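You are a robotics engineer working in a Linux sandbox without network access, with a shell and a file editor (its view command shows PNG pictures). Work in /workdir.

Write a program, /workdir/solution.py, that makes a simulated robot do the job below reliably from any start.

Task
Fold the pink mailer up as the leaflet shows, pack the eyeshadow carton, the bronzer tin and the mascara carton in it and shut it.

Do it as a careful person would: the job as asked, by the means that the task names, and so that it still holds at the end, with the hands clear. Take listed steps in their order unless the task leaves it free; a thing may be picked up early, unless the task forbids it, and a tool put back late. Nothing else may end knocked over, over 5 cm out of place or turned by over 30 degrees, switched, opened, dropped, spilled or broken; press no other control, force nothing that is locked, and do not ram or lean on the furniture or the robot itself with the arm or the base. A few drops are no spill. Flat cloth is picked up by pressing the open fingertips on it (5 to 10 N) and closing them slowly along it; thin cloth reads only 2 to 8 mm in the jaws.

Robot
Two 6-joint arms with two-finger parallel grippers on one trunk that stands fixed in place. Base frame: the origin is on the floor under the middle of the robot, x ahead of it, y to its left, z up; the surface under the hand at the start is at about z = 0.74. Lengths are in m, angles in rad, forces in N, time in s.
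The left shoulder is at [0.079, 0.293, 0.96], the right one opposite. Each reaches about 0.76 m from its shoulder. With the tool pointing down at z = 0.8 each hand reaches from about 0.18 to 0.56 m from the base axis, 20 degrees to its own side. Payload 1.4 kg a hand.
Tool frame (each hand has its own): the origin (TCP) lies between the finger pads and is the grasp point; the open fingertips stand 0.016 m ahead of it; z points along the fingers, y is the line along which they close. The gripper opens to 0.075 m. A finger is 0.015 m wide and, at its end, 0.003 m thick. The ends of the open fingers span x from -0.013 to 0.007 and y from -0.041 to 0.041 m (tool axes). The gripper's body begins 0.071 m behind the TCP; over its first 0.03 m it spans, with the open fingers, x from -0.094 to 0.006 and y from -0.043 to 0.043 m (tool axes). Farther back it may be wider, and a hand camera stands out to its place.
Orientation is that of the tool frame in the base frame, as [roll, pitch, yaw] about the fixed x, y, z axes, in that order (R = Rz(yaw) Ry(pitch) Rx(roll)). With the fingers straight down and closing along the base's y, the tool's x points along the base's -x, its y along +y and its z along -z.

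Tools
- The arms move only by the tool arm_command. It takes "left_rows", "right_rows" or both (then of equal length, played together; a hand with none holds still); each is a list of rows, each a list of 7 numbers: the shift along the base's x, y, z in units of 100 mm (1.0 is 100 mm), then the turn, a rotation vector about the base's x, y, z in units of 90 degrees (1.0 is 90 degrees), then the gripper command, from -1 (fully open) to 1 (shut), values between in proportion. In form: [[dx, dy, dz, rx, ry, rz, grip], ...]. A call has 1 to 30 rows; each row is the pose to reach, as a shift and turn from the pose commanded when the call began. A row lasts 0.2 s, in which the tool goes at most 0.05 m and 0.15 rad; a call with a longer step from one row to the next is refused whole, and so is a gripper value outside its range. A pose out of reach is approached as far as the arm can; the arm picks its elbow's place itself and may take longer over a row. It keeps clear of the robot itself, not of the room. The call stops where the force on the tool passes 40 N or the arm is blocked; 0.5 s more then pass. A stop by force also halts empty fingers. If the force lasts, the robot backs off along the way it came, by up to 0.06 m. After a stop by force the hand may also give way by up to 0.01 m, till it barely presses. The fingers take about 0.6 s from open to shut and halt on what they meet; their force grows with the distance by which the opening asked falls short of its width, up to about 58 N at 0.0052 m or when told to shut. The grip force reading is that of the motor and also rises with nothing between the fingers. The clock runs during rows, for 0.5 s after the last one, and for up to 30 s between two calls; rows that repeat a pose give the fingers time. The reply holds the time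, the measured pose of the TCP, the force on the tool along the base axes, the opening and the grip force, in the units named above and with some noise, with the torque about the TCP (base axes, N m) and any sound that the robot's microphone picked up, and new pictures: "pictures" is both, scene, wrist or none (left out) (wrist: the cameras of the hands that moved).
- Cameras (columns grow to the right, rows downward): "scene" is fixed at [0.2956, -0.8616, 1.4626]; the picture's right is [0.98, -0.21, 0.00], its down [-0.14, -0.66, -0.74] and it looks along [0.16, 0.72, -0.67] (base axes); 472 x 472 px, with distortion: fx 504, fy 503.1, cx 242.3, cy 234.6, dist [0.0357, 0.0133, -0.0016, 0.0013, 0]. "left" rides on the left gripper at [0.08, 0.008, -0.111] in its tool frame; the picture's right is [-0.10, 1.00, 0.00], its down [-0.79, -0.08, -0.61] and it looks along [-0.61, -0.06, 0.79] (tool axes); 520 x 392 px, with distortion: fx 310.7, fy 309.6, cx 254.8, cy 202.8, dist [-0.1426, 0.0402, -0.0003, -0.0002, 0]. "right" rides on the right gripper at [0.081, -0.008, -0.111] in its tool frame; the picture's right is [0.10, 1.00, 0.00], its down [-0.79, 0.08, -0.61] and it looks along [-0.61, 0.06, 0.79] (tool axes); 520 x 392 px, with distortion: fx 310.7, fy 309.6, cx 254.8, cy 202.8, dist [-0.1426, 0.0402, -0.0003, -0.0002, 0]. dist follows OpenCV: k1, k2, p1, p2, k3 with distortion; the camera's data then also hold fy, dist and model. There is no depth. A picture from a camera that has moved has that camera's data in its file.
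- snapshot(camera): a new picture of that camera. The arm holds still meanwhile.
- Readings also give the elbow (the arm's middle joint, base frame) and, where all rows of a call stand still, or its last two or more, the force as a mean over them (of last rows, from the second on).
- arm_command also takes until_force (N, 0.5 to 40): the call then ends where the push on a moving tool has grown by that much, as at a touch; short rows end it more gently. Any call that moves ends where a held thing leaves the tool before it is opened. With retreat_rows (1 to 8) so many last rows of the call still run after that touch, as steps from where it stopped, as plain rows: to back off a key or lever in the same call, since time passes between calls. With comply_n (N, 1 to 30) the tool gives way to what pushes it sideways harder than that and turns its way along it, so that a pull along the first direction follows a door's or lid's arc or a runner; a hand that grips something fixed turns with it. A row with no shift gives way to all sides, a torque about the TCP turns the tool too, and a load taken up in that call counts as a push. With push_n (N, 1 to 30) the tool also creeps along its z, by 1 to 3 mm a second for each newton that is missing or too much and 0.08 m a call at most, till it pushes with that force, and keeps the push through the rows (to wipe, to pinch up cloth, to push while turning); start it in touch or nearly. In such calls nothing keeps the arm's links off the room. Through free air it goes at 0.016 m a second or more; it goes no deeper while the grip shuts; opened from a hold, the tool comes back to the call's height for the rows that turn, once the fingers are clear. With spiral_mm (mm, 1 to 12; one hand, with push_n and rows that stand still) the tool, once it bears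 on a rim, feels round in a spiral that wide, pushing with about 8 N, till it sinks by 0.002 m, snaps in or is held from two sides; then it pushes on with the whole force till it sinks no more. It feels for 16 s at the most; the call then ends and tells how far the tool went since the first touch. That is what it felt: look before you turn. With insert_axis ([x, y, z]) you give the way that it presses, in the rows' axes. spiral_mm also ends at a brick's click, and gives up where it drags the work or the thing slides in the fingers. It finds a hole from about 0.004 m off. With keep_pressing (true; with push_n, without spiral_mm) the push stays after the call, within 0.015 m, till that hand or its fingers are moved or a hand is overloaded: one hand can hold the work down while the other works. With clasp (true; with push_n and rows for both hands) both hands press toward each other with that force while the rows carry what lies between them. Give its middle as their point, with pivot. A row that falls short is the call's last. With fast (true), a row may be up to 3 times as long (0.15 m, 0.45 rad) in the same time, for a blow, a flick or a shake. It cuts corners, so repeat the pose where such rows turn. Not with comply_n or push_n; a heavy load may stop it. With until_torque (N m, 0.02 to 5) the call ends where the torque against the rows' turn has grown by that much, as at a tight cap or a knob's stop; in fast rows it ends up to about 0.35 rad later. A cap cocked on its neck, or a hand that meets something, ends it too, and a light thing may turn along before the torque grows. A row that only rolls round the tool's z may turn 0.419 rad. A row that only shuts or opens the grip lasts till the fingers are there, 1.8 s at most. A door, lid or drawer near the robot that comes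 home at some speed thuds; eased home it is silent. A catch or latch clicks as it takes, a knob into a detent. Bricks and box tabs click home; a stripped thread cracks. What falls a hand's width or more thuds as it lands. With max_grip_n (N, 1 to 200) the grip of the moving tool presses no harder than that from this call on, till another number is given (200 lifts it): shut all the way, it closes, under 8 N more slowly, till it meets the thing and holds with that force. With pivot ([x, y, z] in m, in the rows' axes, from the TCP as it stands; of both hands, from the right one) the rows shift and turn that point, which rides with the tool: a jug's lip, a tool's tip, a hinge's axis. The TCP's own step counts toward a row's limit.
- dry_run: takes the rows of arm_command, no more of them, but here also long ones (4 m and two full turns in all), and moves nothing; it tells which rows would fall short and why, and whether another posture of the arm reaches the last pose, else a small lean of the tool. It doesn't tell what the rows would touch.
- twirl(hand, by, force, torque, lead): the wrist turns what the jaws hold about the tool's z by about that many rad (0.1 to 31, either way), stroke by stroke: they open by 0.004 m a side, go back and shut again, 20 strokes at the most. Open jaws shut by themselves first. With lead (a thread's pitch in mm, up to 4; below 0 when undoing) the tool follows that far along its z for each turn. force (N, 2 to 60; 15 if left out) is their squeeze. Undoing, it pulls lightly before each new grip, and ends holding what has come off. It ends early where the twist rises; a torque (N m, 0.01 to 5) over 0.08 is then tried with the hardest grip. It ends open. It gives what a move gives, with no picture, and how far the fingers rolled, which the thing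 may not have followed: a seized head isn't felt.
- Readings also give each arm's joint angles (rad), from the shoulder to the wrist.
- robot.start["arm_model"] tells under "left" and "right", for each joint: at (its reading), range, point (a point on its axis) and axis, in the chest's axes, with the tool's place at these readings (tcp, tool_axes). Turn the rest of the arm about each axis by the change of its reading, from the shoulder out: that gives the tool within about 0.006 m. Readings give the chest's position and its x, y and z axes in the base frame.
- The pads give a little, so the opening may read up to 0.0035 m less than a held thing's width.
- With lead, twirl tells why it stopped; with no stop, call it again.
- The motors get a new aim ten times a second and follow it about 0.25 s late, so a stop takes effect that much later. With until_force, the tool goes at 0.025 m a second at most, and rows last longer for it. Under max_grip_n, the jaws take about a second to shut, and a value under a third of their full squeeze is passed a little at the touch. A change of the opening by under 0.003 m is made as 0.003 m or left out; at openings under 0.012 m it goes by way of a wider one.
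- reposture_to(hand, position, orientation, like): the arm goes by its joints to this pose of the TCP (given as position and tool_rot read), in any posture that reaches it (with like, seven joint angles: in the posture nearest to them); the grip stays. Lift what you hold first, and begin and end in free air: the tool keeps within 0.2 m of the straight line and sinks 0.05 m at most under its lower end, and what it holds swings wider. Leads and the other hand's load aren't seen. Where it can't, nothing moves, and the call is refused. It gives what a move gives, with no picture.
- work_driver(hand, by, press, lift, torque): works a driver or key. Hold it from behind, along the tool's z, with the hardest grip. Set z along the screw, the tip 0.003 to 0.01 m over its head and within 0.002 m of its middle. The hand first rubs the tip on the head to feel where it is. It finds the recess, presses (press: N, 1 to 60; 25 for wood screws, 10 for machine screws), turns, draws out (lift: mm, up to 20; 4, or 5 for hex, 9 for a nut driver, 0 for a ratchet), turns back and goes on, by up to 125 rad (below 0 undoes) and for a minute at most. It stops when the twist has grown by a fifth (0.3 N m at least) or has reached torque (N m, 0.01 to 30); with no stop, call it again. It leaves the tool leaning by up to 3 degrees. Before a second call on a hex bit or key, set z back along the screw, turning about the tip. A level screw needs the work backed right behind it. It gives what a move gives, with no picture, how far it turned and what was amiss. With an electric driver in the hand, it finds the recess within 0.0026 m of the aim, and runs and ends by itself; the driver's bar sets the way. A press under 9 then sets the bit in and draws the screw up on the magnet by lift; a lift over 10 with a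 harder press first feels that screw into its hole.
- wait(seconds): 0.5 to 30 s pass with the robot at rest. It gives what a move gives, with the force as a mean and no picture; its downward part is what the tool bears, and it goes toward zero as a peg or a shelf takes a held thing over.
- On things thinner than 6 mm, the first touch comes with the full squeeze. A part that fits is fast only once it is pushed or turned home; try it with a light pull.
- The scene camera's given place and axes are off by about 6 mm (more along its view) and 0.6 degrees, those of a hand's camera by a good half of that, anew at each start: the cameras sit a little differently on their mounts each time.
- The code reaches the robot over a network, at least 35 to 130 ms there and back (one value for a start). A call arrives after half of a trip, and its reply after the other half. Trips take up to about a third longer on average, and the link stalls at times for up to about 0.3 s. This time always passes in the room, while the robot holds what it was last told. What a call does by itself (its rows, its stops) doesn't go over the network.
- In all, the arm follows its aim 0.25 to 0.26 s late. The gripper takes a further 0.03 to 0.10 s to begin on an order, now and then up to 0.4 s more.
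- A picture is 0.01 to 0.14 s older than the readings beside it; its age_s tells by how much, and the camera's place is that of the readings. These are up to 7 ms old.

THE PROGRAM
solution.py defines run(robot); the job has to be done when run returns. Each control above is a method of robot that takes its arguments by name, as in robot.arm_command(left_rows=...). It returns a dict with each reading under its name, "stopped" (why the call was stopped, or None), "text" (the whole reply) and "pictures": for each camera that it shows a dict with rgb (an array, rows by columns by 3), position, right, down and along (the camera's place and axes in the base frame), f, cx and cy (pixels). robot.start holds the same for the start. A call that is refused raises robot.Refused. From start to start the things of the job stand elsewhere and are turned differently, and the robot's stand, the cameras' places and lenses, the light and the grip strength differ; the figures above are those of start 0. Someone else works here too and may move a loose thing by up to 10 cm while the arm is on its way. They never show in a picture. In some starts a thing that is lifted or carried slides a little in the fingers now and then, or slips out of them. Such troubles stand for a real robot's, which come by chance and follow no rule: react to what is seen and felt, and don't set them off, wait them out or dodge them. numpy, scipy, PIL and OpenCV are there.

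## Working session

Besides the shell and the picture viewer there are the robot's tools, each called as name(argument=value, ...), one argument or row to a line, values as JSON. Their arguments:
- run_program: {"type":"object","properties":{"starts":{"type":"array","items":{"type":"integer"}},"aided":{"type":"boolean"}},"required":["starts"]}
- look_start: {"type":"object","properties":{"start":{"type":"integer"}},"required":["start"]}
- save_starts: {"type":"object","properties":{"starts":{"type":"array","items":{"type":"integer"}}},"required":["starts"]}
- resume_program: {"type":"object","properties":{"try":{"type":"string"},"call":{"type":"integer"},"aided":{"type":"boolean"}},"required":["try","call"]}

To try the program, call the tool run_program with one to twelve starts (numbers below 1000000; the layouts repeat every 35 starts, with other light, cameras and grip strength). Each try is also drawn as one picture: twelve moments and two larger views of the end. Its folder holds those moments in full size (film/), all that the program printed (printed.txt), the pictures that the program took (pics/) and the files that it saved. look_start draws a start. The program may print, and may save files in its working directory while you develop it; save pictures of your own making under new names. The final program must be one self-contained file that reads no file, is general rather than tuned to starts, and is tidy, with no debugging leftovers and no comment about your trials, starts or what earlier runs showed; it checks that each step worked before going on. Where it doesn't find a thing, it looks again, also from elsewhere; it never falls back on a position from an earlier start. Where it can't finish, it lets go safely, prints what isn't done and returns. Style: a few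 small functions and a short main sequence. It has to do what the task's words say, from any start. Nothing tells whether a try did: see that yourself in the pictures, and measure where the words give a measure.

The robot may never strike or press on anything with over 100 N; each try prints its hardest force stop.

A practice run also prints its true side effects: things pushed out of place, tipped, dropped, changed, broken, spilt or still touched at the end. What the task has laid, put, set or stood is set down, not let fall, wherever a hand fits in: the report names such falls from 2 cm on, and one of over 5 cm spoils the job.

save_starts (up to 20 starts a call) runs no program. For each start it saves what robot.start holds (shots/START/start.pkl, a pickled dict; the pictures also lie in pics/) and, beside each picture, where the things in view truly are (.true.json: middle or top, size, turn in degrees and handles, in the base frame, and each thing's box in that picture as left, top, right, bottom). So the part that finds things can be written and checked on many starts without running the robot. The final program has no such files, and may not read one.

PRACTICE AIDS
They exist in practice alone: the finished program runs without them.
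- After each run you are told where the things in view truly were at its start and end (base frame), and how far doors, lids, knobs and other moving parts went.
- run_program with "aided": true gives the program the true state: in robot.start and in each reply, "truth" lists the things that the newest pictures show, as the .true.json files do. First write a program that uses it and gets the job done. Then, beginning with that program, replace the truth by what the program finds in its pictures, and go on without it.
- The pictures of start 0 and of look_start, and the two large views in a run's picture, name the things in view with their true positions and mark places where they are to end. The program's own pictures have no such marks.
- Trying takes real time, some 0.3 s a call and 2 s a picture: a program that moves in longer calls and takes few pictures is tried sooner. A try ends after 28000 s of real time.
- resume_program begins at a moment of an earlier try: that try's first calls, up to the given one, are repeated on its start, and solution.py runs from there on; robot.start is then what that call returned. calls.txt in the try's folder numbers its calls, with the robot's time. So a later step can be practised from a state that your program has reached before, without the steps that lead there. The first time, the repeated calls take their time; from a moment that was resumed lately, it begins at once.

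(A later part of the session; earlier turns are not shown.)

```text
truly, parts that move: pink mailer left front ear turns from 90 (shut) to 0 (open) degrees: -0 at the start, -28.4 to 154.6 on the way, 89.5 at the end; pink mailer right outer wall turns from 90 (shut) to 0 (open) degrees: -0 at the start, -0.1 to 90.4 on the way, 89.6 at the end; pink mailer right wall top turns from 90 (shut) to 0 (open) degrees: 0 at the start, -0.1 to 99.3 on the way, 90 at the end; pink mailer right front ear turns from 90 (shut) to 0 (open) degrees: -0 at the start, -28.4 to 155 on the way, 89.5 at the end; pink mailer right inner wall turns from 90 (shut) to 0 (open) degrees: 0 at the start, 0 to 107.4 on the way, 89.4 at the end; pink mailer left wall top turns from 90 (shut) to 0 (open) degrees: 0 at the start, -0.2 to 90.6 on the way, 90.3 at the end; pink mailer left inner wall turns from 90 (shut) to 0 (open) degrees: 0 at the start, 0 to 110.8 on the way, 89.1 at the end; pink mailer left outer wall turns from 90 (shut) to 0 (open) degrees: -0 at the start, -0.2 to 91.3 on the way, 89.6 at the end
The mailer is folded, packed and shut.

start 108: the program ran to its end; ended at 1489 s after 612 calls; force stops 0; side effects: none; picture: runs/089_start108/film.png
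truly, at the start (base frame, m): pink mailer middle [0.345, -0.035, 0.741], turned -63.0 degrees; eyeshadow carton middle [0.272, 0.34, 0.748], turned 72.0 degrees; pink mailer inside top [0.348, -0.034, 0.743], turned -63.0 degrees; bronzer tin middle [0.422, 0.288, 0.748], turned -6.0 degrees; mascara carton middle [0.43, -0.327, 0.749], turned 34.0 degrees; pink mailer front wall middle [0.263, -0.077, 0.741], turned to 0.0 degrees (shut 90.0, open 0.0); pink mailer left front ear middle [0.209, 0.03, 0.741], turned to -0.0 degrees (shut 90.0, open 0.0); pink mailer left wall top middle [0.266, 0.118, 0.741], turned to 0.0 degrees (shut 90.0, open 0.0); pink mailer left outer wall middle [0.283, 0.084, 0.741], turned to -0.0 degrees (shut 90.0, open 0.0); pink mailer left inner wall middle [0.248, 0.152, 0.741], turned to 0.0 degrees (shut 90.0, open 0.0); pink mailer right front ear middle [0.319, -0.184, 0.741], turned to -0.0 degrees (shut 90.0, open 0.0); pink mailer left back ear middle [0.37, 0.113, 0.741], turned to 0.0 degrees (shut 90.0, open 0.0); pink mailer right outer wall middle [0.406, -0.155, 0.741], turned to -0.0 degrees (shut 90.0, open 0.0); pink mailer back wall middle [0.427, 0.007, 0.741], turned to -0.0 degrees (shut 90.0, open 0.0); pink mailer left lid wing middle [0.455, 0.149, 0.741], turned to 0.0 degrees (shut 90.0, open 0.0); pink mailer right wall top middle [0.424, -0.189, 0.741], turned to 0.0 degrees (shut 90.0, open 0.0)
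truly, at the end (base frame, m): pink mailer right wall top middle [0.374, -0.101, 0.812], turned to 90.7 degrees (shut 90.0, open 0.0); pink mailer left wall top middle [0.357, 0.089, 0.813], turned to 89.2 degrees (shut 90.0, open 0.0); pink mailer right outer wall middle [0.375, -0.104, 0.777], turned to 89.6 degrees (shut 90.0, open 0.0); pink mailer left outer wall middle [0.357, 0.092, 0.777], turned to 89.6 degrees (shut 90.0, open 0.0); pink mailer right inner wall middle [0.374, -0.097, 0.777], turned to 88.7 degrees (shut 90.0, open 0.0); pink mailer right lid wing middle [0.375, -0.091, 0.784], turned to 92.8 degrees (shut 90.0, open 0.0); pink mailer left inner wall middle [0.357, 0.085, 0.778], turned to 90.3 degrees (shut 90.0, open 0.0); pink mailer left lid wing middle [0.36, 0.08, 0.784], turned to 91.2 degrees (shut 90.0, open 0.0); pink mailer lid middle [0.366, -0.006, 0.81], turned to 91.4 degrees (shut 90.0, open 0.0); pink mailer front wall middle [0.309, -0.011, 0.777], turned to 89.3 degrees (shut 90.0, open 0.0); red t-shirt middle [0.553, 0.564, 0.784], its own corners (two of the hem, then the upper outer ends) [[0.56, 0.47, 0.743], [0.534, 0.574, 0.742], [0.681, 0.483, 0.752], [0.493, 0.495, 0.741]], the middle of its top edge [0.584, 0.674, 0.745], 12% lying open
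truly, parts that move: pink mailer front wall turns from 90 (shut) to 0 (open) degrees: 0 at the start, 0 to 154.5 on the way, 89.3 at the end; pink mailer left front ear turns from 90 (shut) to 0 (open) degrees: -0 at the start, -56 to 156 on the way, 89.5 at the end; pink mailer left wall top turns from 90 (shut) to 0 (open) degrees: 0 at the start, -0.2 to 90.2 on the way, 89.2 at the end; pink mailer left outer wall turns from 90 (shut) to 0 (open) degrees: -0 at the start, -0.1 to 90.7 on the way, 89.6 at the end; pink mailer left inner wall turns from 90 (shut) to 0 (open) degrees: 0 at the start, 0 to 110.7 on the way, 90.3 at the end; pink mailer right front ear turns from 90 (shut) to 0 (open) degrees: -0 at the start, -56 to 158.2 on the way, 89.5 at the end; pink mailer left back ear turns from 90 (shut) to 0 (open) degrees: 0 at the start, -38.4 to 155.9 on the way, 89.5 at the end; pink mailer right outer wall turns from 90 (shut) to 0 (open) degrees: -0 at the start, -0.3 to 90.4 on the way, 89.6 at the end
The mailer is folded, packed and shut.

start 109: the program ran to its end; ended at 1328 s after 544 calls; force stops 1, the hardest at 40 N; side effects: none; picture: runs/089_start109/film.png
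truly, at the start (base frame, m): pink mailer middle [0.365, 0.172, 0.741], turned -123.0 degrees; eyeshadow carton middle [0.357, 0.506, 0.748], turned 74.0 degrees; pink mailer inside top [0.368, 0.169, 0.743], turned -123.0 degrees; bronzer tin middle [0.507, 0.459, 0.748], turned 153.0 degrees; mascara carton middle [0.415, -0.259, 0.749], turned 117.0 degrees; pink mailer right wall top middle [0.271, 0.026, 0.741], turned to 0.0 degrees (shut 90.0, open 0.0); pink mailer right inner wall middle [0.25, -0.006, 0.741], turned to 0.0 degrees (shut 90.0, open 0.0); pink mailer right outer wall middle [0.292, 0.059, 0.741], turned to -0.0 degrees (shut 90.0, open 0.0); pink mailer right back ear middle [0.376, 0.021, 0.741], turned to 0.0 degrees (shut 90.0, open 0.0); pink mailer right front ear middle [0.223, 0.12, 0.741], turned to -0.0 degrees (shut 90.0, open 0.0); pink mailer right lid wing middle [0.456, -0.022, 0.741], turned to 0.0 degrees (shut 90.0, open 0.0); pink mailer back wall middle [0.442, 0.122, 0.741], turned to -0.0 degrees (shut 90.0, open 0.0); pink mailer front wall middle [0.287, 0.221, 0.741], turned to 0.0 degrees (shut 90.0, open 0.0); pink mailer lid middle [0.518, 0.073, 0.741], turned to -0.0 degrees (shut 90.0, open 0.0); pink mailer left back ear middle [0.506, 0.224, 0.741], turned to 0.0 degrees (shut 90.0, open 0.0); pink mailer left front ear middle [0.353, 0.322, 0.741], turned to -0.0 degrees (shut 90.0, open 0.0)
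truly, at the end (base frame, m): pink mailer left wall top middle [0.365, 0.094, 0.813], turned to 89.5 degrees (shut 90.0, open 0.0); pink mailer right wall top middle [0.383, -0.096, 0.813], turned to 90.2 degrees (shut 90.0, open 0.0); pink mailer left outer wall middle [0.365, 0.097, 0.777], turned to 89.6 degrees (shut 90.0, open 0.0); pink mailer right outer wall middle [0.383, -0.099, 0.777], turned to 89.6 degrees (shut 90.0, open 0.0); pink mailer left inner wall middle [0.365, 0.09, 0.778], turned to 89.9 degrees (shut 90.0, open 0.0); pink mailer left lid wing middle [0.368, 0.083, 0.784], turned to 95.5 degrees (shut 90.0, open 0.0); pink mailer right inner wall middle [0.382, -0.092, 0.778], turned to 89.2 degrees (shut 90.0, open 0.0); pink mailer lid middle [0.374, -0.001, 0.81], turned to 91.4 degrees (shut 90.0, open 0.0); pink mailer front wall middle [0.317, -0.006, 0.777], turned to 89.3 degrees (shut 90.0, open 0.0)
truly, parts that move: pink mailer right wall top turns from 90 (shut) to 0 (open) degrees: 0 at the start, -0.1 to 99.1 on the way, 90.2 at the end; pink mailer right inner wall turns from 90 (shut) to 0 (open) degrees: 0 at the start, 0 to 107.3 on the way, 89.2 at the end; pink mailer right outer wall turns from 90 (shut) to 0 (open) degrees: -0 at the start, -0.3 to 90.4 on the way, 89.6 at the end; pink mailer right back ear turns from 90 (shut) to 0 (open) degrees: 0 at the start, -47.3 to 156.6 on the way, 89.5 at the end; pink mailer right front ear turns from 90 (shut) to 0 (open) degrees: -0 at the start, -42.8 to 155.6 on the way, 89.5 at the end; pink mailer right lid wing turns from 90 (shut) to 0 (open) degrees: 0 at the start, 0 to 153.6 on the way, 91.1 at the end; pink mailer back wall turns from 90 (shut) to 0 (open)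 degrees: -0 at the start, -0.2 to 153.2 on the way, 91 at the end; pink mailer front wall turns from 90 (shut) to 0 (open) degrees: 0 at the start, 0 to 150.8 on the way, 89.3 at the end
The mailer is folded, packed and shut.

start 110: the program ran to its end; ended at 1506 s after 620 calls; force stops 1, the hardest at 40 N; side effects: none; picture: runs/089_start110/film.png
truly, at the start (base frame, m): pink mailer middle [0.442, -0.018, 0.741], turned -83.0 degrees; eyeshadow carton middle [0.399, 0.402, 0.748], turned 70.0 degrees; pink mailer inside top [0.446, -0.017, 0.743], turned -83.0 degrees; bronzer tin middle [0.559, 0.345, 0.748], turned 148.0 degrees; mascara carton middle [0.457, -0.339, 0.749], turned 53.0 degrees; pink mailer left inner wall middle [0.416, 0.192, 0.741], turned to 0.0 degrees (shut 90.0, open 0.0); pink mailer right front ear middle [0.368, -0.148, 0.741], turned to -0.0 degrees (shut 90.0, open 0.0); pink mailer left wall top middle [0.421, 0.154, 0.741], turned to 0.0 degrees (shut 90.0, open 0.0); pink mailer left front ear middle [0.337, 0.09, 0.741], turned to -0.0 degrees (shut 90.0, open 0.0); pink mailer left outer wall middle [0.426, 0.115, 0.741], turned to -0.0 degrees (shut 90.0, open 0.0); pink mailer front wall middle [0.351, -0.029, 0.741], turned to 0.0 degrees (shut 90.0, open 0.0); pink mailer right outer wall middle [0.459, -0.151, 0.741], turned to -0.0 degrees (shut 90.0, open 0.0); pink mailer right wall top middle [0.464, -0.189, 0.741], turned to 0.0 degrees (shut 90.0, open 0.0); pink mailer left back ear middle [0.517, 0.113, 0.741], turned to 0.0 degrees (shut 90.0, open 0.0); pink mailer right inner wall middle [0.469, -0.227, 0.741], turned to 0.0 degrees (shut 90.0, open 0.0); pink mailer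 right back ear middle [0.547, -0.126, 0.741], turned to 0.0 degrees (shut 90.0, open 0.0)
truly, at the end (base frame, m): pink mailer left wall top middle [0.384, 0.088, 0.813], turned to 90.2 degrees (shut 90.0, open 0.0); pink mailer right wall top middle [0.389, -0.102, 0.813], turned to 89.9 degrees (shut 90.0, open 0.0); pink mailer left outer wall middle [0.384, 0.092, 0.777], turned to 89.6 degrees (shut 90.0, open 0.0); pink mailer right outer wall middle [0.389, -0.105, 0.777], turned to 89.6 degrees (shut 90.0, open 0.0); pink mailer left inner wall middle [0.384, 0.085, 0.778], turned to 89.2 degrees (shut 90.0, open 0.0); pink mailer left lid wing middle [0.386, 0.079, 0.784], turned to 91.6 degrees (shut 90.0, open 0.0); pink mailer right inner wall middle [0.389, -0.098, 0.778], turned to 89.5 degrees (shut 90.0, open 0.0); pink mailer right lid wing middle [0.39, -0.092, 0.784], turned to 93.7 degrees (shut 90.0, open 0.0); pink mailer lid middle [0.387, -0.007, 0.81], turned to 91.4 degrees (shut 90.0, open 0.0); pink mailer front wall middle [0.329, -0.008, 0.777], turned to 89.3 degrees (shut 90.0, open 0.0); pink mailer back wall middle [0.442, -0.005, 0.777], turned to 91.1 degrees (shut 90.0, open 0.0)
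truly, parts that move: pink mailer left inner wall turns from 90 (shut) to 0 (open) degrees: 0 at the start, 0 to 110.8 on the way, 89.2 at the end; pink mailer right front ear turns from 90 (shut) to 0 (open) degrees: -0 at the start, -38.1 to 157.1 on the way, 89.5 at the end; pink mailer left wall top turns from 90 (shut) to 0 (open) degrees: 0 at the start, -0.2 to 90.5 on the way, 90.2 at the end; pink mailer left front ear turns from 90 (shut) to 0 (open) degrees: -0 at the start, -38.1 to 155.1 on the way, 89.5 at the end; pink mailer left outer wall turns from 90 (shut) to 0 (open) degrees: -0 at the start, -0.4 to 91 on the way, 89.6 at the end; pink mailer front wall turns from 90 (shut) to 0 (open) degrees: 0 at the start, 0 to 149.6 on the way, 89.3 at the end; pink mailer right outer wall turns from 90 (shut) to 0 (open) degrees: -0 at the start, -0.4 to 90.4 on the way, 89.6 at the end; pink mailer right wall top turns from 90 (shut) to 0 (open) degrees: 0 at the start, -0.1 to 99.1 on the way, 89.9 at the end
The mailer is folded, packed and shut.

start 111: the program ran to its end; ended at 1385 s after 574 calls; force stops 0; side effects: none; picture: runs/089_start111/film.png
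truly, at the start (base frame, m): pink mailer middle [0.288, -0.096, 0.741], turned -86.0 degrees; eyeshadow carton middle [0.281, 0.271, 0.748], turned 91.0 degrees; pink mailer inside top [0.292, -0.096, 0.743], turned -86.0 degrees; bronzer tin middle [0.402, 0.28, 0.748], turned 133.0 degrees; mascara carton middle [0.337, -0.458, 0.749], turned -115.0 degrees; pink mailer left inner wall middle [0.274, 0.115, 0.741], turned to 0.0 degrees (shut 90.0, open 0.0); pink mailer right back ear middle [0.387, -0.209, 0.741], turned to 0.0 degrees (shut 90.0, open 0.0); pink mailer left wall top middle [0.276, 0.077, 0.741], turned to 0.0 degrees (shut 90.0, open 0.0); pink mailer back wall middle [0.38, -0.089, 0.741], turned to -0.0 degrees (shut 90.0, open 0.0); pink mailer left outer wall middle [0.279, 0.038, 0.741], turned to -0.0 degrees (shut 90.0, open 0.0); pink mailer right outer wall middle [0.298, -0.229, 0.741], turned to -0.0 degrees (shut 90.0, open 0.0); pink mailer left back ear middle [0.37, 0.03, 0.741], turned to 0.0 degrees (shut 90.0, open 0.0); pink mailer right wall top middle [0.3, -0.268, 0.741], turned to 0.0 degrees (shut 90.0, open 0.0); pink mailer right lid wing middle [0.478, -0.196, 0.741], turned to 0.0 degrees (shut 90.0, open 0.0); pink mailer lid middle [0.47, -0.083, 0.741], turned to -0.0 degrees (shut 90.0, open 0.0); pink mailer right inner wall middle [0.303, -0.306, 0.741], turned to 0.0 degrees (shut 90.0, open 0.0)
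truly, at the end (base frame, m): pink mailer right wall top middle [0.373, -0.094, 0.812], turned to 90.5 degrees (shut 90.0, open 0.0); pink mailer left wall top middle [0.367, 0.096, 0.813], turned to 88.2 degrees (shut 90.0, open 0.0); pink mailer right outer wall middle [0.373, -0.098, 0.777], turned to 89.6 degrees (shut 90.0, open 0.0); pink mailer left outer wall middle [0.367, 0.099, 0.777], turned to 89.6 degrees (shut 90.0, open 0.0); pink mailer right inner wall middle [0.373, -0.091, 0.778], turned to 89.0 degrees (shut 90.0, open 0.0); pink mailer left lid wing middle [0.369, 0.088, 0.784], turned to 89.7 degrees (shut 90.0, open 0.0); pink mailer left inner wall middle [0.367, 0.092, 0.778], turned to 91.3 degrees (shut 90.0, open 0.0); pink mailer lid middle [0.37, 0.001, 0.81], turned to 91.4 degrees (shut 90.0, open 0.0); pink mailer front wall middle [0.313, -0.001, 0.777], turned to 89.3 degrees (shut 90.0, open 0.0); red t-shirt middle [0.502, 0.512, 0.781], its own corners (two of the hem, then the upper outer ends) [[0.51, 0.419, 0.743], [0.484, 0.524, 0.742], [0.632, 0.433, 0.752], [0.443, 0.445, 0.741]], the middle of its top edge [0.534, 0.624, 0.744], 12% lying open
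truly, parts that move: pink mailer left inner wall turns from 90 (shut) to 0 (open) degrees: 0 at the start, 0 to 110.7 on the way, 91.3 at the end; pink mailer right back ear turns from 90 (shut) to 0 (open) degrees: 0 at the start, -38.5 to 155.7 on the way, 89.5 at the end; pink mailer left wall top turns from 90 (shut) to 0 (open) degrees: 0 at the start, -0.3 to 89.3 on the way, 88.2 at the end; pink mailer back wall turns from 90 (shut) to 0 (open) degrees: -0 at the start, -0 to 150.9 on the way, 91 at the end; pink mailer left outer wall turns from 90 (shut) to 0 (open) degrees: -0 at the start, -0 to 90.6 on the way, 89.6 at the end; pink mailer right outer wall turns from 90 (shut) to 0 (open) degrees: -0 at the start, -0 to 90.4 on the way, 89.6 at the end; pink mailer left back ear turns from 90 (shut) to 0 (open) degrees: 0 at the start, -38.5 to 158.4 on the way, 89.5 at the end; pink mailer right wall top turns from 90 (shut) to 0 (open) degrees: 0 at the start, -0.1 to 99.2 on the way, 90.5 at the end
The mailer is folded, packed and shut.

start 112: the program ran to its end; ended at 1484 s after 614 calls; force stops 0; side effects: none; picture: runs/089_start112/film.png
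truly, at the start (base frame, m): pink mailer middle [0.378, -0.119, 0.741], turned -127.0 degrees; eyeshadow carton middle [0.341, 0.176, 0.748], turned -56.0 degrees; pink mailer inside top [0.382, -0.122, 0.743], turned -127.0 degrees; bronzer tin middle [0.48, 0.23, 0.748], turned 20.0 degrees; mascara carton middle [0.385, -0.444, 0.749], turned -122.0 degrees; pink mailer right back ear middle [0.379, -0.27, 0.741], turned to 0.0 degrees (shut 90.0, open 0.0); pink mailer right outer wall middle [0.298, -0.227, 0.741], turned to -0.0 degrees (shut 90.0, open 0.0); pink mailer back wall middle [0.452, -0.175, 0.741], turned to -0.0 degrees (shut 90.0, open 0.0); pink mailer right wall top middle [0.275, -0.258, 0.741], turned to -0.0 degrees (shut 90.0, open 0.0); pink mailer left front ear middle [0.378, 0.031, 0.741], turned to -0.0 degrees (shut 90.0, open 0.0); pink mailer right lid wing middle [0.456, -0.319, 0.741], turned to 0.0 degrees (shut 90.0, open 0.0); pink mailer front wall middle [0.305, -0.064, 0.741], turned to 0.0 degrees (shut 90.0, open 0.0); pink mailer right inner wall middle [0.252, -0.288, 0.741], turned to 0.0 degrees (shut 90.0, open 0.0); pink mailer lid middle [0.525, -0.229, 0.741], turned to -0.0 degrees (shut 90.0, open 0.0); pink mailer right front ear middle [0.234, -0.161, 0.741], turned to -0.0 degrees (shut 90.0, open 0.0); pink mailer left outer wall middle [0.459, -0.012, 0.741], turned to -0.0 degrees (shut 90.0, open 0.0)
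truly, at the end (base frame, m): pink mailer left wall top middle [0.373, 0.102, 0.813], turned to 88.6 degrees (shut 90.0, open 0.0); pink mailer right wall top middle [0.388, -0.088, 0.812], turned to 90.8 degrees (shut 90.0, open 0.0); pink mailer left outer wall middle [0.373, 0.105, 0.777], turned to 89.6 degrees (shut 90.0, open 0.0); pink mailer right outer wall middle [0.389, -0.091, 0.777], turned to 89.6 degrees (shut 90.0, open 0.0); pink mailer left inner wall middle [0.373, 0.098, 0.778], turned to 90.8 degrees (shut 90.0, open 0.0); pink mailer left lid wing middle [0.375, 0.093, 0.784], turned to 93.1 degrees (shut 90.0, open 0.0); pink mailer right inner wall middle [0.388, -0.084, 0.777], turned to 88.6 degrees (shut 90.0, open 0.0); pink mailer right lid wing middle [0.389, -0.079, 0.784], turned to 91.2 degrees (shut 90.0, open 0.0); pink mailer lid middle [0.381, 0.007, 0.81], turned to 91.3 degrees (shut 90.0, open 0.0); pink mailer front wall middle [0.324, 0.003, 0.777], turned to 89.3 degrees (shut 90.0, open 0.0); pink mailer back wall middle [0.436, 0.012, 0.777], turned to 91.1 degrees (shut 90.0, open 0.0); red t-shirt middle [0.603, 0.435, 0.776], its own corners (two of the hem, then the upper outer ends) [[0.63, 0.355, 0.742], [0.586, 0.448, 0.743], [0.747, 0.396, 0.753], [0.56, 0.361, 0.741]], the middle of its top edge [0.617, 0.567, 0.744], 13% lying open
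truly, parts that move: pink mailer right back ear turns from 90 (shut) to 0 (open) degrees: 0 at the start, -31.9 to 153.5 on the way, 89.5 at the end; pink mailer right outer wall turns from 90 (shut) to 0 (open) degrees: -0 at the start, -0 to 90.4 on the way, 89.6 at the end; pink mailer back wall turns from 90 (shut) to 0 (open) degrees: -0 at the start, -0.4 to 149.2 on the way, 91.1 at the end; pink mailer right wall top turns from 90 (shut) to 0 (open) degrees: -0 at the start, -0.1 to 99.3 on the way, 90.8 at the end; pink mailer left front ear turns from 90 (shut) to 0 (open) degrees: -0 at the start, -64.4 to 158.9 on the way, 89.5 at the end; pink mailer right lid wing turns from 90 (shut) to 0 (open) degrees: 0 at the start, 0 to 153.7 on the way, 91.2 at the end; pink mailer front wall turns from 90 (shut) to 0 (open) degrees: 0 at the start, 0 to 156.9 on the way, 89.3 at the end; pink mailer right inner wall turns from 90 (shut) to 0 (open) degrees: 0 at the start, 0 to 107.3 on the way, 88.6 at the end
The mailer is folded, packed and shut.

start 113: the program ran to its end; ended at 1292 s after 517 calls; force stops 0; side effects: none; picture: runs/089_start113/film.png
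truly, at the start (base frame, m): pink mailer middle [0.314, 0.037, 0.741], turned -81.0 degrees; eyeshadow carton middle [0.369, 0.34, 0.748], turned -91.0 degrees; pink mailer inside top [0.318, 0.037, 0.743], turned -81.0 degrees; bronzer tin middle [0.514, 0.428, 0.748], turned 117.0 degrees; mascara carton middle [0.369, -0.313, 0.749], turned 67.0 degrees; pink mailer right front ear middle [0.244, -0.097, 0.741], turned to -0.0 degrees (shut 90.0, open 0.0); pink mailer right outer wall middle [0.336, -0.096, 0.741], turned to -0.0 degrees (shut 90.0, open 0.0); pink mailer front wall middle [0.224, 0.022, 0.741], turned to 0.0 degrees (shut 90.0, open 0.0); pink mailer right wall top middle [0.342, -0.134, 0.741], turned to 0.0 degrees (shut 90.0, open 0.0); pink mailer right inner wall middle [0.348, -0.172, 0.741], turned to 0.0 degrees (shut 90.0, open 0.0); pink mailer left inner wall middle [0.281, 0.245, 0.741], turned to 0.0 degrees (shut 90.0, open 0.0); pink mailer left wall top middle [0.287, 0.207, 0.741], turned to 0.0 degrees (shut 90.0, open 0.0); pink mailer right back ear middle [0.423, -0.067, 0.741], turned to 0.0 degrees (shut 90.0, open 0.0); pink mailer left outer wall middle [0.293, 0.169, 0.741], turned to -0.0 degrees (shut 90.0, open 0.0); pink mailer left back ear middle [0.385, 0.17, 0.741], turned to 0.0 degrees (shut 90.0, open 0.0); pink mailer back wall middle [0.405, 0.051, 0.741], turned to -0.0 degrees (shut 90.0, open 0.0)
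truly, at the end (base frame, m): pink mailer right wall top middle [0.386, -0.098, 0.812], turned to 90.4 degrees (shut 90.0, open 0.0); pink mailer left wall top middle [0.378, 0.092, 0.813], turned to 90.2 degrees (shut 90.0, open 0.0); pink mailer right outer wall middle [0.386, -0.102, 0.777], turned to 89.6 degrees (shut 90.0, open 0.0); pink mailer left outer wall middle [0.378, 0.095, 0.777], turned to 89.6 degrees (shut 90.0, open 0.0); pink mailer right inner wall middle [0.386, -0.095, 0.778], turned to 89.0 degrees (shut 90.0, open 0.0); pink mailer left inner wall middle [0.378, 0.088, 0.778], turned to 89.2 degrees (shut 90.0, open 0.0); pink mailer right lid wing middle [0.387, -0.089, 0.784], turned to 92.3 degrees (shut 90.0, open 0.0); pink mailer left lid wing middle [0.38, 0.083, 0.784], turned to 90.6 degrees (shut 90.0, open 0.0); pink mailer lid middle [0.382, -0.003, 0.81], turned to 91.5 degrees (shut 90.0, open 0.0); pink mailer front wall middle [0.325, -0.006, 0.777], turned to 89.4 degrees (shut 90.0, open 0.0); red t-shirt middle [0.553, 0.614, 0.784], its own corners (two of the hem, then the upper outer ends) [[0.56, 0.52, 0.743], [0.534, 0.624, 0.742], [0.681, 0.533, 0.752], [0.493, 0.545, 0.741]], the middle of its top edge [0.584, 0.724, 0.745], 12% lying open
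truly, parts that move: pink mailer right front ear turns from 90 (shut) to 0 (open) degrees: -0 at the start, -30 to 155.1 on the way, 89.5 at the end; pink mailer right outer wall turns from 90 (shut) to 0 (open) degrees: -0 at the start, -0 to 90.4 on the way, 89.6 at the end; pink mailer front wall turns from 90 (shut) to 0 (open) degrees: 0 at the start, 0 to 147.7 on the way, 89.4 at the end; pink mailer right wall top turns from 90 (shut) to 0 (open) degrees: 0 at the start, -0.1 to 99.3 on the way, 90.4 at the end; pink mailer right inner wall turns from 90 (shut) to 0 (open) degrees: 0 at the start, 0 to 107.8 on the way, 89 at the end; pink mailer left inner wall turns from 90 (shut) to 0 (open) degrees: 0 at the start, -0.1 to 112.1 on the way, 89.2 at the end; pink mailer left wall top turns from 90 (shut) to 0 (open) degrees: 0 at the start, -0.2 to 90.7 on the way, 90.2 at the end; pink mailer right back ear turns from 90 (shut) to 0 (open) degrees: 0 at the start, -40.3 to 155.2 on the way, 89.5 at the end
The mailer is folded, packed and shut.

start 114: the program ran to its end; ended at 1301 s after 522 calls; force stops 1, the hardest at 40 N; side effects: none; picture: runs/089_start114/film.png
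truly, at the start (base frame, m): pink mailer middle [0.428, -0.028, 0.741], turned -68.0 degrees; eyeshadow carton middle [0.478, 0.372, 0.748], turned -162.0 degrees; pink mailer inside top [0.432, -0.027, 0.743], turned -68.0 degrees; bronzer tin middle [0.603, 0.346, 0.748], turned -40.0 degrees; mascara carton middle [0.531, -0.422, 0.749], turned 132.0 degrees; pink mailer front wall middle [0.343, -0.063, 0.741], turned to 0.0 degrees (shut 90.0, open 0.0); pink mailer right front ear middle [0.389, -0.174, 0.741], turned to -0.0 degrees (shut 90.0, open 0.0); pink mailer left inner wall middle [0.35, 0.167, 0.741], turned to 0.0 degrees (shut 90.0, open 0.0); pink mailer left wall top middle [0.364, 0.132, 0.741], turned to 0.0 degrees (shut 90.0, open 0.0); pink mailer left outer wall middle [0.378, 0.096, 0.741], turned to -0.0 degrees (shut 90.0, open 0.0); pink mailer left front ear middle [0.3, 0.049, 0.741], turned to -0.0 degrees (shut 90.0, open 0.0); pink mailer right outer wall middle [0.478, -0.153, 0.741], turned to -0.0 degrees (shut 90.0, open 0.0); pink mailer right wall top middle [0.493, -0.189, 0.741], turned to 0.0 degrees (shut 90.0, open 0.0); pink mailer left back ear middle [0.468, 0.117, 0.741], turned to 0.0 degrees (shut 90.0, open 0.0); pink mailer right inner wall middle [0.507, -0.224, 0.741], turned to 0.0 degrees (shut 90.0, open 0.0); pink mailer back wall middle [0.514, 0.006, 0.741], turned to -0.0 degrees (shut 90.0, open 0.0)
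truly, at the end (base frame, m): pink mailer left wall top middle [0.375, 0.095, 0.813], turned to 89.9 degrees (shut 90.0, open 0.0); pink mailer right wall top middle [0.393, -0.095, 0.812], turned to 90.8 degrees (shut 90.0, open 0.0); pink mailer left outer wall middle [0.375, 0.098, 0.777], turned to 89.6 degrees (shut 90.0, open 0.0); pink mailer right outer wall middle [0.393, -0.098, 0.777], turned to 89.6 degrees (shut 90.0, open 0.0); pink mailer left inner wall middle [0.376, 0.091, 0.778], turned to 89.5 degrees (shut 90.0, open 0.0); pink mailer left lid wing middle [0.378, 0.086, 0.784], turned to 91.2 degrees (shut 90.0, open 0.0); pink mailer right inner wall middle [0.392, -0.091, 0.777], turned to 88.7 degrees (shut 90.0, open 0.0); pink mailer right lid wing middle [0.393, -0.085, 0.784], turned to 94.0 degrees (shut 90.0, open 0.0); pink mailer lid middle [0.384, 0.0, 0.81], turned to 91.4 degrees (shut 90.0, open 0.0); pink mailer front wall middle [0.327, -0.005, 0.777], turned to 89.4 degrees (shut 90.0, open 0.0); pink mailer back wall middle [0.44, 0.005, 0.777], turned to 91.0 degrees (shut 90.0, open 0.0)
truly, parts that move: pink mailer front wall turns from 90 (shut) to 0 (open) degrees: 0 at the start, 0 to 147.7 on the way, 89.4 at the end; pink mailer right front ear turns from 90 (shut) to 0 (open) degrees: -0 at the start, -30 to 152.9 on the way, 89.5 at the end; pink mailer left inner wall turns from 90 (shut) to 0 (open) degrees: 0 at the start, 0 to 111.1 on the way, 89.5 at the end; pink mailer left wall top turns from 90 (shut) to 0 (open) degrees: 0 at the start, -0.3 to 90.2 on the way, 89.9 at the end; pink mailer left outer wall turns from 90 (shut) to 0 (open) degrees: -0 at the start, -0.3 to 91.1 on the way, 89.6 at the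 end; pink mailer left front ear turns from 90 (shut) to 0 (open) degrees: -0 at the start, -30 to 154.8 on the way, 89.5 at the end; pink mailer right outer wall turns from 90 (shut) to 0 (open) degrees: -0 at the start, -0 to 90.4 on the way, 89.6 at the end; pink mailer right wall top turns from 90 (shut) to 0 (open) degrees: 0 at the start, -0.1 to 99.3 on the way, 90.8 at the end
The mailer is folded, packed and shut.

start 115: the program ran to its end; ended at 1334 s after 534 calls; force stops 0; side effects: none; picture: runs/089_start115/film.png
truly, at the start (base frame, m): pink mailer middle [0.299, -0.03, 0.741], turned -59.0 degrees; eyeshadow carton middle [0.251, 0.263, 0.748], turned -176.0 degrees; pink mailer inside top [0.302, -0.028, 0.743], turned -59.0 degrees; bronzer tin middle [0.416, 0.258, 0.748], turned -20.0 degrees; mascara carton middle [0.306, -0.363, 0.749], turned 117.0 degrees; pink mailer right front ear middle [0.282, -0.179, 0.741], turned to -0.0 degrees (shut 90.0, open 0.0); pink mailer right outer wall middle [0.367, -0.145, 0.741], turned to -0.0 degrees (shut 90.0, open 0.0); pink mailer right wall top middle [0.386, -0.179, 0.741], turned to 0.0 degrees (shut 90.0, open 0.0); pink mailer left back ear middle [0.315, 0.12, 0.741], turned to 0.0 degrees (shut 90.0, open 0.0); pink mailer front wall middle [0.22, -0.077, 0.741], turned to 0.0 degrees (shut 90.0, open 0.0); pink mailer right inner wall middle [0.406, -0.212, 0.741], turned to 0.0 degrees (shut 90.0, open 0.0); pink mailer left outer wall middle [0.23, 0.085, 0.741], turned to -0.0 degrees (shut 90.0, open 0.0); pink mailer left wall top middle [0.211, 0.119, 0.741], turned to 0.0 degrees (shut 90.0, open 0.0); pink mailer left lid wing middle [0.398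, 0.16, 0.741], turned to 0.0 degrees (shut 90.0, open 0.0); pink mailer right back ear middle [0.438, -0.087, 0.741], turned to 0.0 degrees (shut 90.0, open 0.0); pink mailer left inner wall middle [0.191, 0.152, 0.741], turned to 0.0 degrees (shut 90.0, open 0.0)
truly, at the end (base frame, m): pink mailer left wall top middle [0.365, 0.097, 0.813], turned to 89.8 degrees (shut 90.0, open 0.0); pink mailer right wall top middle [0.382, -0.093, 0.812], turned to 90.7 degrees (shut 90.0, open 0.0); pink mailer left outer wall middle [0.365, 0.1, 0.777], turned to 89.6 degrees (shut 90.0, open 0.0); pink mailer left inner wall middle [0.366, 0.093, 0.778], turned to 89.6 degrees (shut 90.0, open 0.0); pink mailer left lid wing middle [0.368, 0.088, 0.784], turned to 91.5 degrees (shut 90.0, open 0.0); pink mailer right outer wall middle [0.382, -0.097, 0.777], turned to 89.6 degrees (shut 90.0, open 0.0); pink mailer right inner wall middle [0.381, -0.089, 0.777], turned to 88.7 degrees (shut 90.0, open 0.0); pink mailer right lid wing middle [0.383, -0.084, 0.784], turned to 91.2 degrees (shut 90.0, open 0.0); pink mailer lid middle [0.374, 0.002, 0.81], turned to 91.4 degrees (shut 90.0, open 0.0); pink mailer front wall middle [0.317, -0.003, 0.777], turned to 89.3 degrees (shut 90.0, open 0.0); red t-shirt middle [0.502, 0.512, 0.781], its own corners (two of the hem, then the upper outer ends) [[0.511, 0.419, 0.743], [0.484, 0.524, 0.742], [0.632, 0.434, 0.752], [0.443, 0.445, 0.741]], the middle of its top edge [0.535, 0.624, 0.744], 12% lying open; pink mailer back wall middle [0.429, 0.006, 0.777], turned to 91.0 degrees (shut 90.0, open 0.0)
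truly, parts that move: pink mailer right front ear turns from 90 (shut) to 0 (open) degrees: -0 at the start, -43 to 158.2 on the way, 89.5 at the end; pink mailer right outer wall turns from 90 (shut) to 0 (open) degrees: -0 at the start, -0 to 90.4 on the way, 89.6 at the end; pink mailer right wall top turns from 90 (shut) to 0 (open) degrees: 0 at the start, -0.1 to 99.2 on the way, 90.7 at the end; pink mailer left back ear turns from 90 (shut) to 0 (open) degrees: 0 at the start, -57.3 to 162.2 on the way, 89.5 at the end; pink mailer front wall turns from 90 (shut) to 0 (open) degrees: 0 at the start, 0 to 150.9 on the way, 89.3 at the end; pink mailer right inner wall turns from 90 (shut) to 0 (open) degrees: 0 at the start, 0 to 107 on the way, 88.7 at the end; pink mailer left outer wall turns from 90 (shut) to 0 (open) degrees: -0 at the start, -0.3 to 90.5 on the way, 89.6 at the end; pink mailer left wall top turns from 90 (shut) to 0 (open) degrees: 0 at the start, -0.3 to 94.2 on the way, 89.8 at the end
The mailer is folded, packed and shut.

start 116: the program ran to its end; ended at 1243 s after 521 calls; force stops 4, the hardest at 45 N; side effects: none; picture: runs/089_start116/film.png
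truly, at the start (base frame, m): pink mailer middle [0.401, -0.114, 0.741], turned -86.0 degrees; eyeshadow carton middle [0.44, 0.213, 0.748], turned -69.0 degrees; pink mailer inside top [0.405, -0.114, 0.743], turned -86.0 degrees; bronzer tin middle [0.569, 0.196, 0.748], turned 148.0 degrees; mascara carton middle [0.445, -0.45, 0.749], turned -27.0 degrees; pink mailer front wall middle [0.309, -0.121, 0.741], turned to -0.0 degrees (shut 90.0, open 0.0); pink mailer right front ear middle [0.32, -0.241, 0.741], turned to -0.0 degrees (shut 90.0, open 0.0); pink mailer right outer wall middle [0.411, -0.248, 0.741], turned to -0.0 degrees (shut 90.0, open 0.0); pink mailer left front ear middle [0.301, -0.002, 0.741], turned to -0.0 degrees (shut 90.0, open 0.0); pink mailer right wall top middle [0.414, -0.287, 0.741], turned to 0.0 degrees (shut 90.0, open 0.0); pink mailer right inner wall middle [0.417, -0.325, 0.741], turned to 0.0 degrees (shut 90.0, open 0.0); pink mailer left outer wall middle [0.39, 0.019, 0.741], turned to -0.0 degrees (shut 90.0, open 0.0); pink mailer back wall middle [0.493, -0.107, 0.741], turned to -0.0 degrees (shut 90.0, open 0.0); pink mailer right back ear middle [0.501, -0.227, 0.741], turned to 0.0 degrees (shut 90.0, open 0.0); pink mailer left wall top middle [0.387, 0.058, 0.741], turned to 0.0 degrees (shut 90.0, open 0.0); pink mailer left back ear middle [0.482, 0.013, 0.741], turned to 0.0 degrees (shut 90.0, open 0.0)
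truly, at the end (base frame, m): eyeshadow carton middle [0.381, -0.029, 0.751], turned -90.0 degrees; bronzer tin middle [0.38, 0.052, 0.751], turned 77.0 degrees; pink mailer left wall top middle [0.378, 0.098, 0.812], turned to 92.9 degrees (shut 90.0, open 0.0); pink mailer right wall top middle [0.382, -0.092, 0.813], turned to 90.4 degrees (shut 90.0, open 0.0); pink mailer left outer wall middle [0.378, 0.102, 0.777], turned to 89.6 degrees (shut 90.0, open 0.0); pink mailer left lid wing middle [0.377, 0.085, 0.794], turned to 102.2 degrees (shut 90.0, open 0.0); pink mailer right lid wing middle [0.381, -0.083, 0.793], turned to 90.6 degrees (shut 90.0, open 0.0); pink mailer right outer wall middle [0.382, -0.095, 0.777], turned to 89.6 degrees (shut 90.0, open 0.0); pink mailer lid middle [0.382, 0.003, 0.82], turned to 82.6 degrees (shut 90.0, open 0.0); pink mailer tuck flap middle [0.327, 0.002, 0.795], turned to 96.0 degrees (shut 90.0, open 0.0); pink mailer front wall middle [0.323, 0.002, 0.777], turned to 89.2 degrees (shut 90.0, open 0.0); red t-shirt middle [0.653, 0.464, 0.784], its own corners (two of the hem, then the upper outer ends) [[0.66, 0.37, 0.743], [0.634, 0.474, 0.742], [0.781, 0.383, 0.752], [0.593, 0.395, 0.741]], the middle of its top edge [0.684, 0.574, 0.745], 12% lying open
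truly, parts that move: pink mailer front wall turns from 90 (shut) to 0 (open) degrees: -0 at the start, -0 to 153.8 on the way, 89.2 at the end; pink mailer right front ear turns from 90 (shut) to 0 (open) degrees: -0 at the start, -53.7 to 161.9 on the way, 89.5 at the end; pink mailer right outer wall turns from 90 (shut) to 0 (open) degrees: -0 at the start, -0.5 to 90.4 on the way, 89.6 at the end; pink mailer left front ear turns from 90 (shut) to 0 (open) degrees: -0 at the start, -53.7 to 155.6 on the way, 89.5 at the end; pink mailer right wall top turns from 90 (shut) to 0 (open) degrees: 0 at the start, -0.1 to 99.5 on the way, 90.4 at the end; pink mailer right inner wall turns from 90 (shut) to 0 (open) degrees: 0 at the start, 0 to 107.1 on the way, 89.1 at the end; pink mailer left outer wall turns from 90 (shut) to 0 (open) degrees: -0 at the start, -0.3 to 90.6 on the way, 89.6 at the end; pink mailer back wall turns from 90 (shut) to 0 (open) degrees: -0 at the start, -0 to 153.7 on the way, 90 at the end
The mailer is folded, packed and shut.
```

```bash
cd /workdir
cat src/40_calib.py; ls runs/089_start106/pics | wc -l; ls runs/089_start106/pics | head -50 | tr '\n' ' '; head -c 1200 runs/089_start105/calls.txt
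```

```text
# ------------------------------------------------------------------------------ learning the arms' errors

FINGER_ENDS = np.array([[0.006, -0.04, 0.016], [0.006, 0.04, 0.016]]) - TIP
SURVEY = [LOOKOUT, ((0.38, -0.10, 0.96), 0, 0, 202), ((0.40, -0.12, 0.90), 90, 6, 253),
          ((0.40, -0.14, 0.85), 90, 39, 270), ((0.36, -0.16, 0.84), 79, 52, 176), ((0.36, 0.00, 0.87), 0, 0, 145),
          ((0.44, 0.02, 0.85), 22, 28, 177), ((0.48, -0.06, 0.87), 72, 18, 298), ((0.34, -0.06, 0.86), 90, 22, 288),
          ((0.46, -0.08, 0.84), 66, 51, 272), ((0.32, -0.18, 0.87), 0, 0, 231), LOOKOUT]


def fingertip_pixels(arm, view, error):
    lens = copy.copy(view)
    lens.C, lens.R = arm.lens(error)
    return lens.project(FINGER_ENDS)


def sighting(arm, view, mailer):
    """The camera's pose as the flat blank shows it, or None where the blank's outline isn't found."""
    (edges,), spread = fit(mailer, [view], camera=(0.015, 0.06), reaches=(40, 30, 20, 12, 8, 5, 3, 3, 3))
    if agreeing(edges).sum() < max(50, 0.45 * len(edges['panel'])):
        return None
    spread = spread[-6:, -6:] + np.diag(np.repeat([0.0005, 0.002], 3) ** 2)
    tips = [find_fingertip(view, guess) for guess in fingertip_pixels(arm, view, arm.error)]
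    return dict(arm=arm, view=view, place=mailer.local(view.pivot), axes=mailer.R.T @ view.R,
                weight=np.linalg.cholesky(np.linalg.inv(spread)).T, tips=tips)


def learn_errors(rig, mailer, sightings):
    """Finds the arms' errors and the blank's pose that best explain the sightings. Returns each one's misfit."""
    def unpack(x):
        return Mailer(x[0], x[1], np.degrees(x[2])), dict(zip(rig.arms, x[3:].reshape(2, -1)))

    def misfits(x):
        blank, errors = unpack(x)
        for s in sightings:
            C, R = s['arm'].camera(s['view'].joints, errors[s['arm']])
            yield s['weight'] @ np.r_[blank.world(s['place']) - (C - 0.08 * R[:, 2]), turn_of(blank.R @ s['axes'] @ R.T)]

    def residuals(x):
        errors = unpack(x)[1]
        fingers = [(fingertip_pixels(arm, view, errors[arm])[k] - pixel) / 0.5 for arm, view, k, pixel in tips]
        return np.concatenate([*misfits(x), *fingers, *(error / Arm.ERROR_SIZE for error in errors.values())])

    tips = []
    for arm in rig.arms:
        for k in range(2):
            seen = [s for s in sightings if s['arm'] is arm and s['tips'][k] is not None]
            if seen:
                tips.append((arm, seen[0]['view'], k, np.median([s['tips'][k] for s in seen], 0)))
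    x = np.r_[mailer.centre[:2], np.radians(mailer.yaw), rig.left.error, rig.right.error]
    x = least_squares(residuals, x, loss='soft_l1', f_scale=2, x_scale=0.01, ftol=1e-4, max_nfev=30).x
    blank, errors = unpack(x)
    mailer.centre, mailer.R = blank.centre, blank.R
    rig.left.error, rig.right.error = errors.values()
    return np.array([np.linalg.norm(m) for m in misfits(x)])


def survey(rig, mailer):
    """Looks at the flat blank from many sides and learns the arms' errors. Returns the sightings that agree."""
    sightings = []
    for arm in rig.arms:
        for pose in SURVEY:
            with contextlib.suppress(Trouble):
                travel(rig, arm, mailer, mirrored(arm, *pose), rest=1)
            found = sighting(arm, rig.view(arm), mailer)
            sightings += [found] if found else []
            if found and sum(s['arm'] is arm for s in sightings) <= 4:
                learn_errors(rig, mailer, sightings)
    misfit = learn_errors(rig, mailer, sightings) if sightings else []
    tr(rig, f'misfit {np.round(misfit).astype(int)}')
    return [s for s, each in zip(sightings, misfit) if each < 7]


def calibrate(rig):
    """Finds the blank, and learns from views of it how each arm's readings err. Also returns how far off the leaflet is."""
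    for _ in range(3):
        park(rig, Mailer(0.4, 0, -90))
        scene = View(rig.robot.snapshot(camera='scene')['pictures']['scene'])
        mailer = find_blank([rig.view(rig.left), rig.view(rig.right), scene, scene])
        sightings = survey(rig, mailer) if mailer else []
        if all(sum(s['arm'] is arm for s in sightings) >= 7 for arm in rig.arms):
            log_survey(rig, mailer, sightings)
            return mailer, find_leaflet([s['view'] for s in sightings])
    raise Trouble('the flat mailer is not found')
168
000_left.json 000_left.png 000_right.json 000_right.png 000_scene.json 000_scene.png 004_scene.json 004_scene.png 005_left.json 005_left.png 006_right.json 006_right.png 008_left.json 008_left.png 011_left.json 011_left.png 013_left.json 013_left.png 016_left.json 016_left.png 018_left.json 018_left.png 021_left.json 021_left.png 023_left.json 023_left.png 026_left.json 026_left.png 028_left.json 028_left.png 030_left.json 030_left.png 033_left.json 033_left.png 035_left.json 035_left.png 037_right.json 037_right.png 040_right.json 040_right.png 042_right.json 042_right.png 045_right.json 045_right.png 047_right.json 047_right.png 050_right.json 050_right.png 052_right.json 052_right.png 1 2.6 s arm_command
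2 5.3 s arm_command
3 5.4 s snapshot
4 5.6 s snapshot
5 5.7 s snapshot
6 7.5 s arm_command
7 7.7 s snapshot
8 11.3 s arm_command
9 11.4 s snapshot
10 14.3 s arm_command
11 14.5 s snapshot
12 16.8 s arm_command
13 16.9 s snapshot
14 21.0 s arm_command
15 21.1 s snapshot
16 24.1 s arm_command
17 24.2 s snapshot
18 26.6 s arm_command
19 26.7 s snapshot
20 31.2 s arm_command
21 31.4 s snapshot
22 33.5 s arm_command
23 33.6 s snapshot
24 35.8 s arm_command
25 35.9 s snapshot
26 38.7 s arm_command
27 38.8 s snapshot
28 40.9 s arm_command
29 41.1 s snapshot
30 42.6 s arm_command
31 42.7 s snapshot
32 47.5 s arm_command
33 47.6 s snapshot
34 51.0 s arm_command
35 51.1 s snapshot
36 53.7 s arm_command
37 53.8 s snapshot
38 58.2 s arm_command
39 58.3 s snapshot
40 61.2 s arm_command
41 61.4 s snapshot
42 63.7 s arm_command
43 63.8 s snapshot
44 68.4 s arm_command
45 68.5 s snapshot
46 70.6 s arm_command
47 70.7 s snapshot
48 72.9 s arm_command
49 73.0 s snapshot
50 76.1 s arm_command
51 76.3 s snapshot
52 78.4 s arm_command
53 78.5 s snapshot
54 84.8 s arm_command
55 85.0 s snapshot
56 89.5 s arm_command
57 94.0 s arm_command
58 94.1 s snapshot
59 99.1 s arm_command
60 10
```

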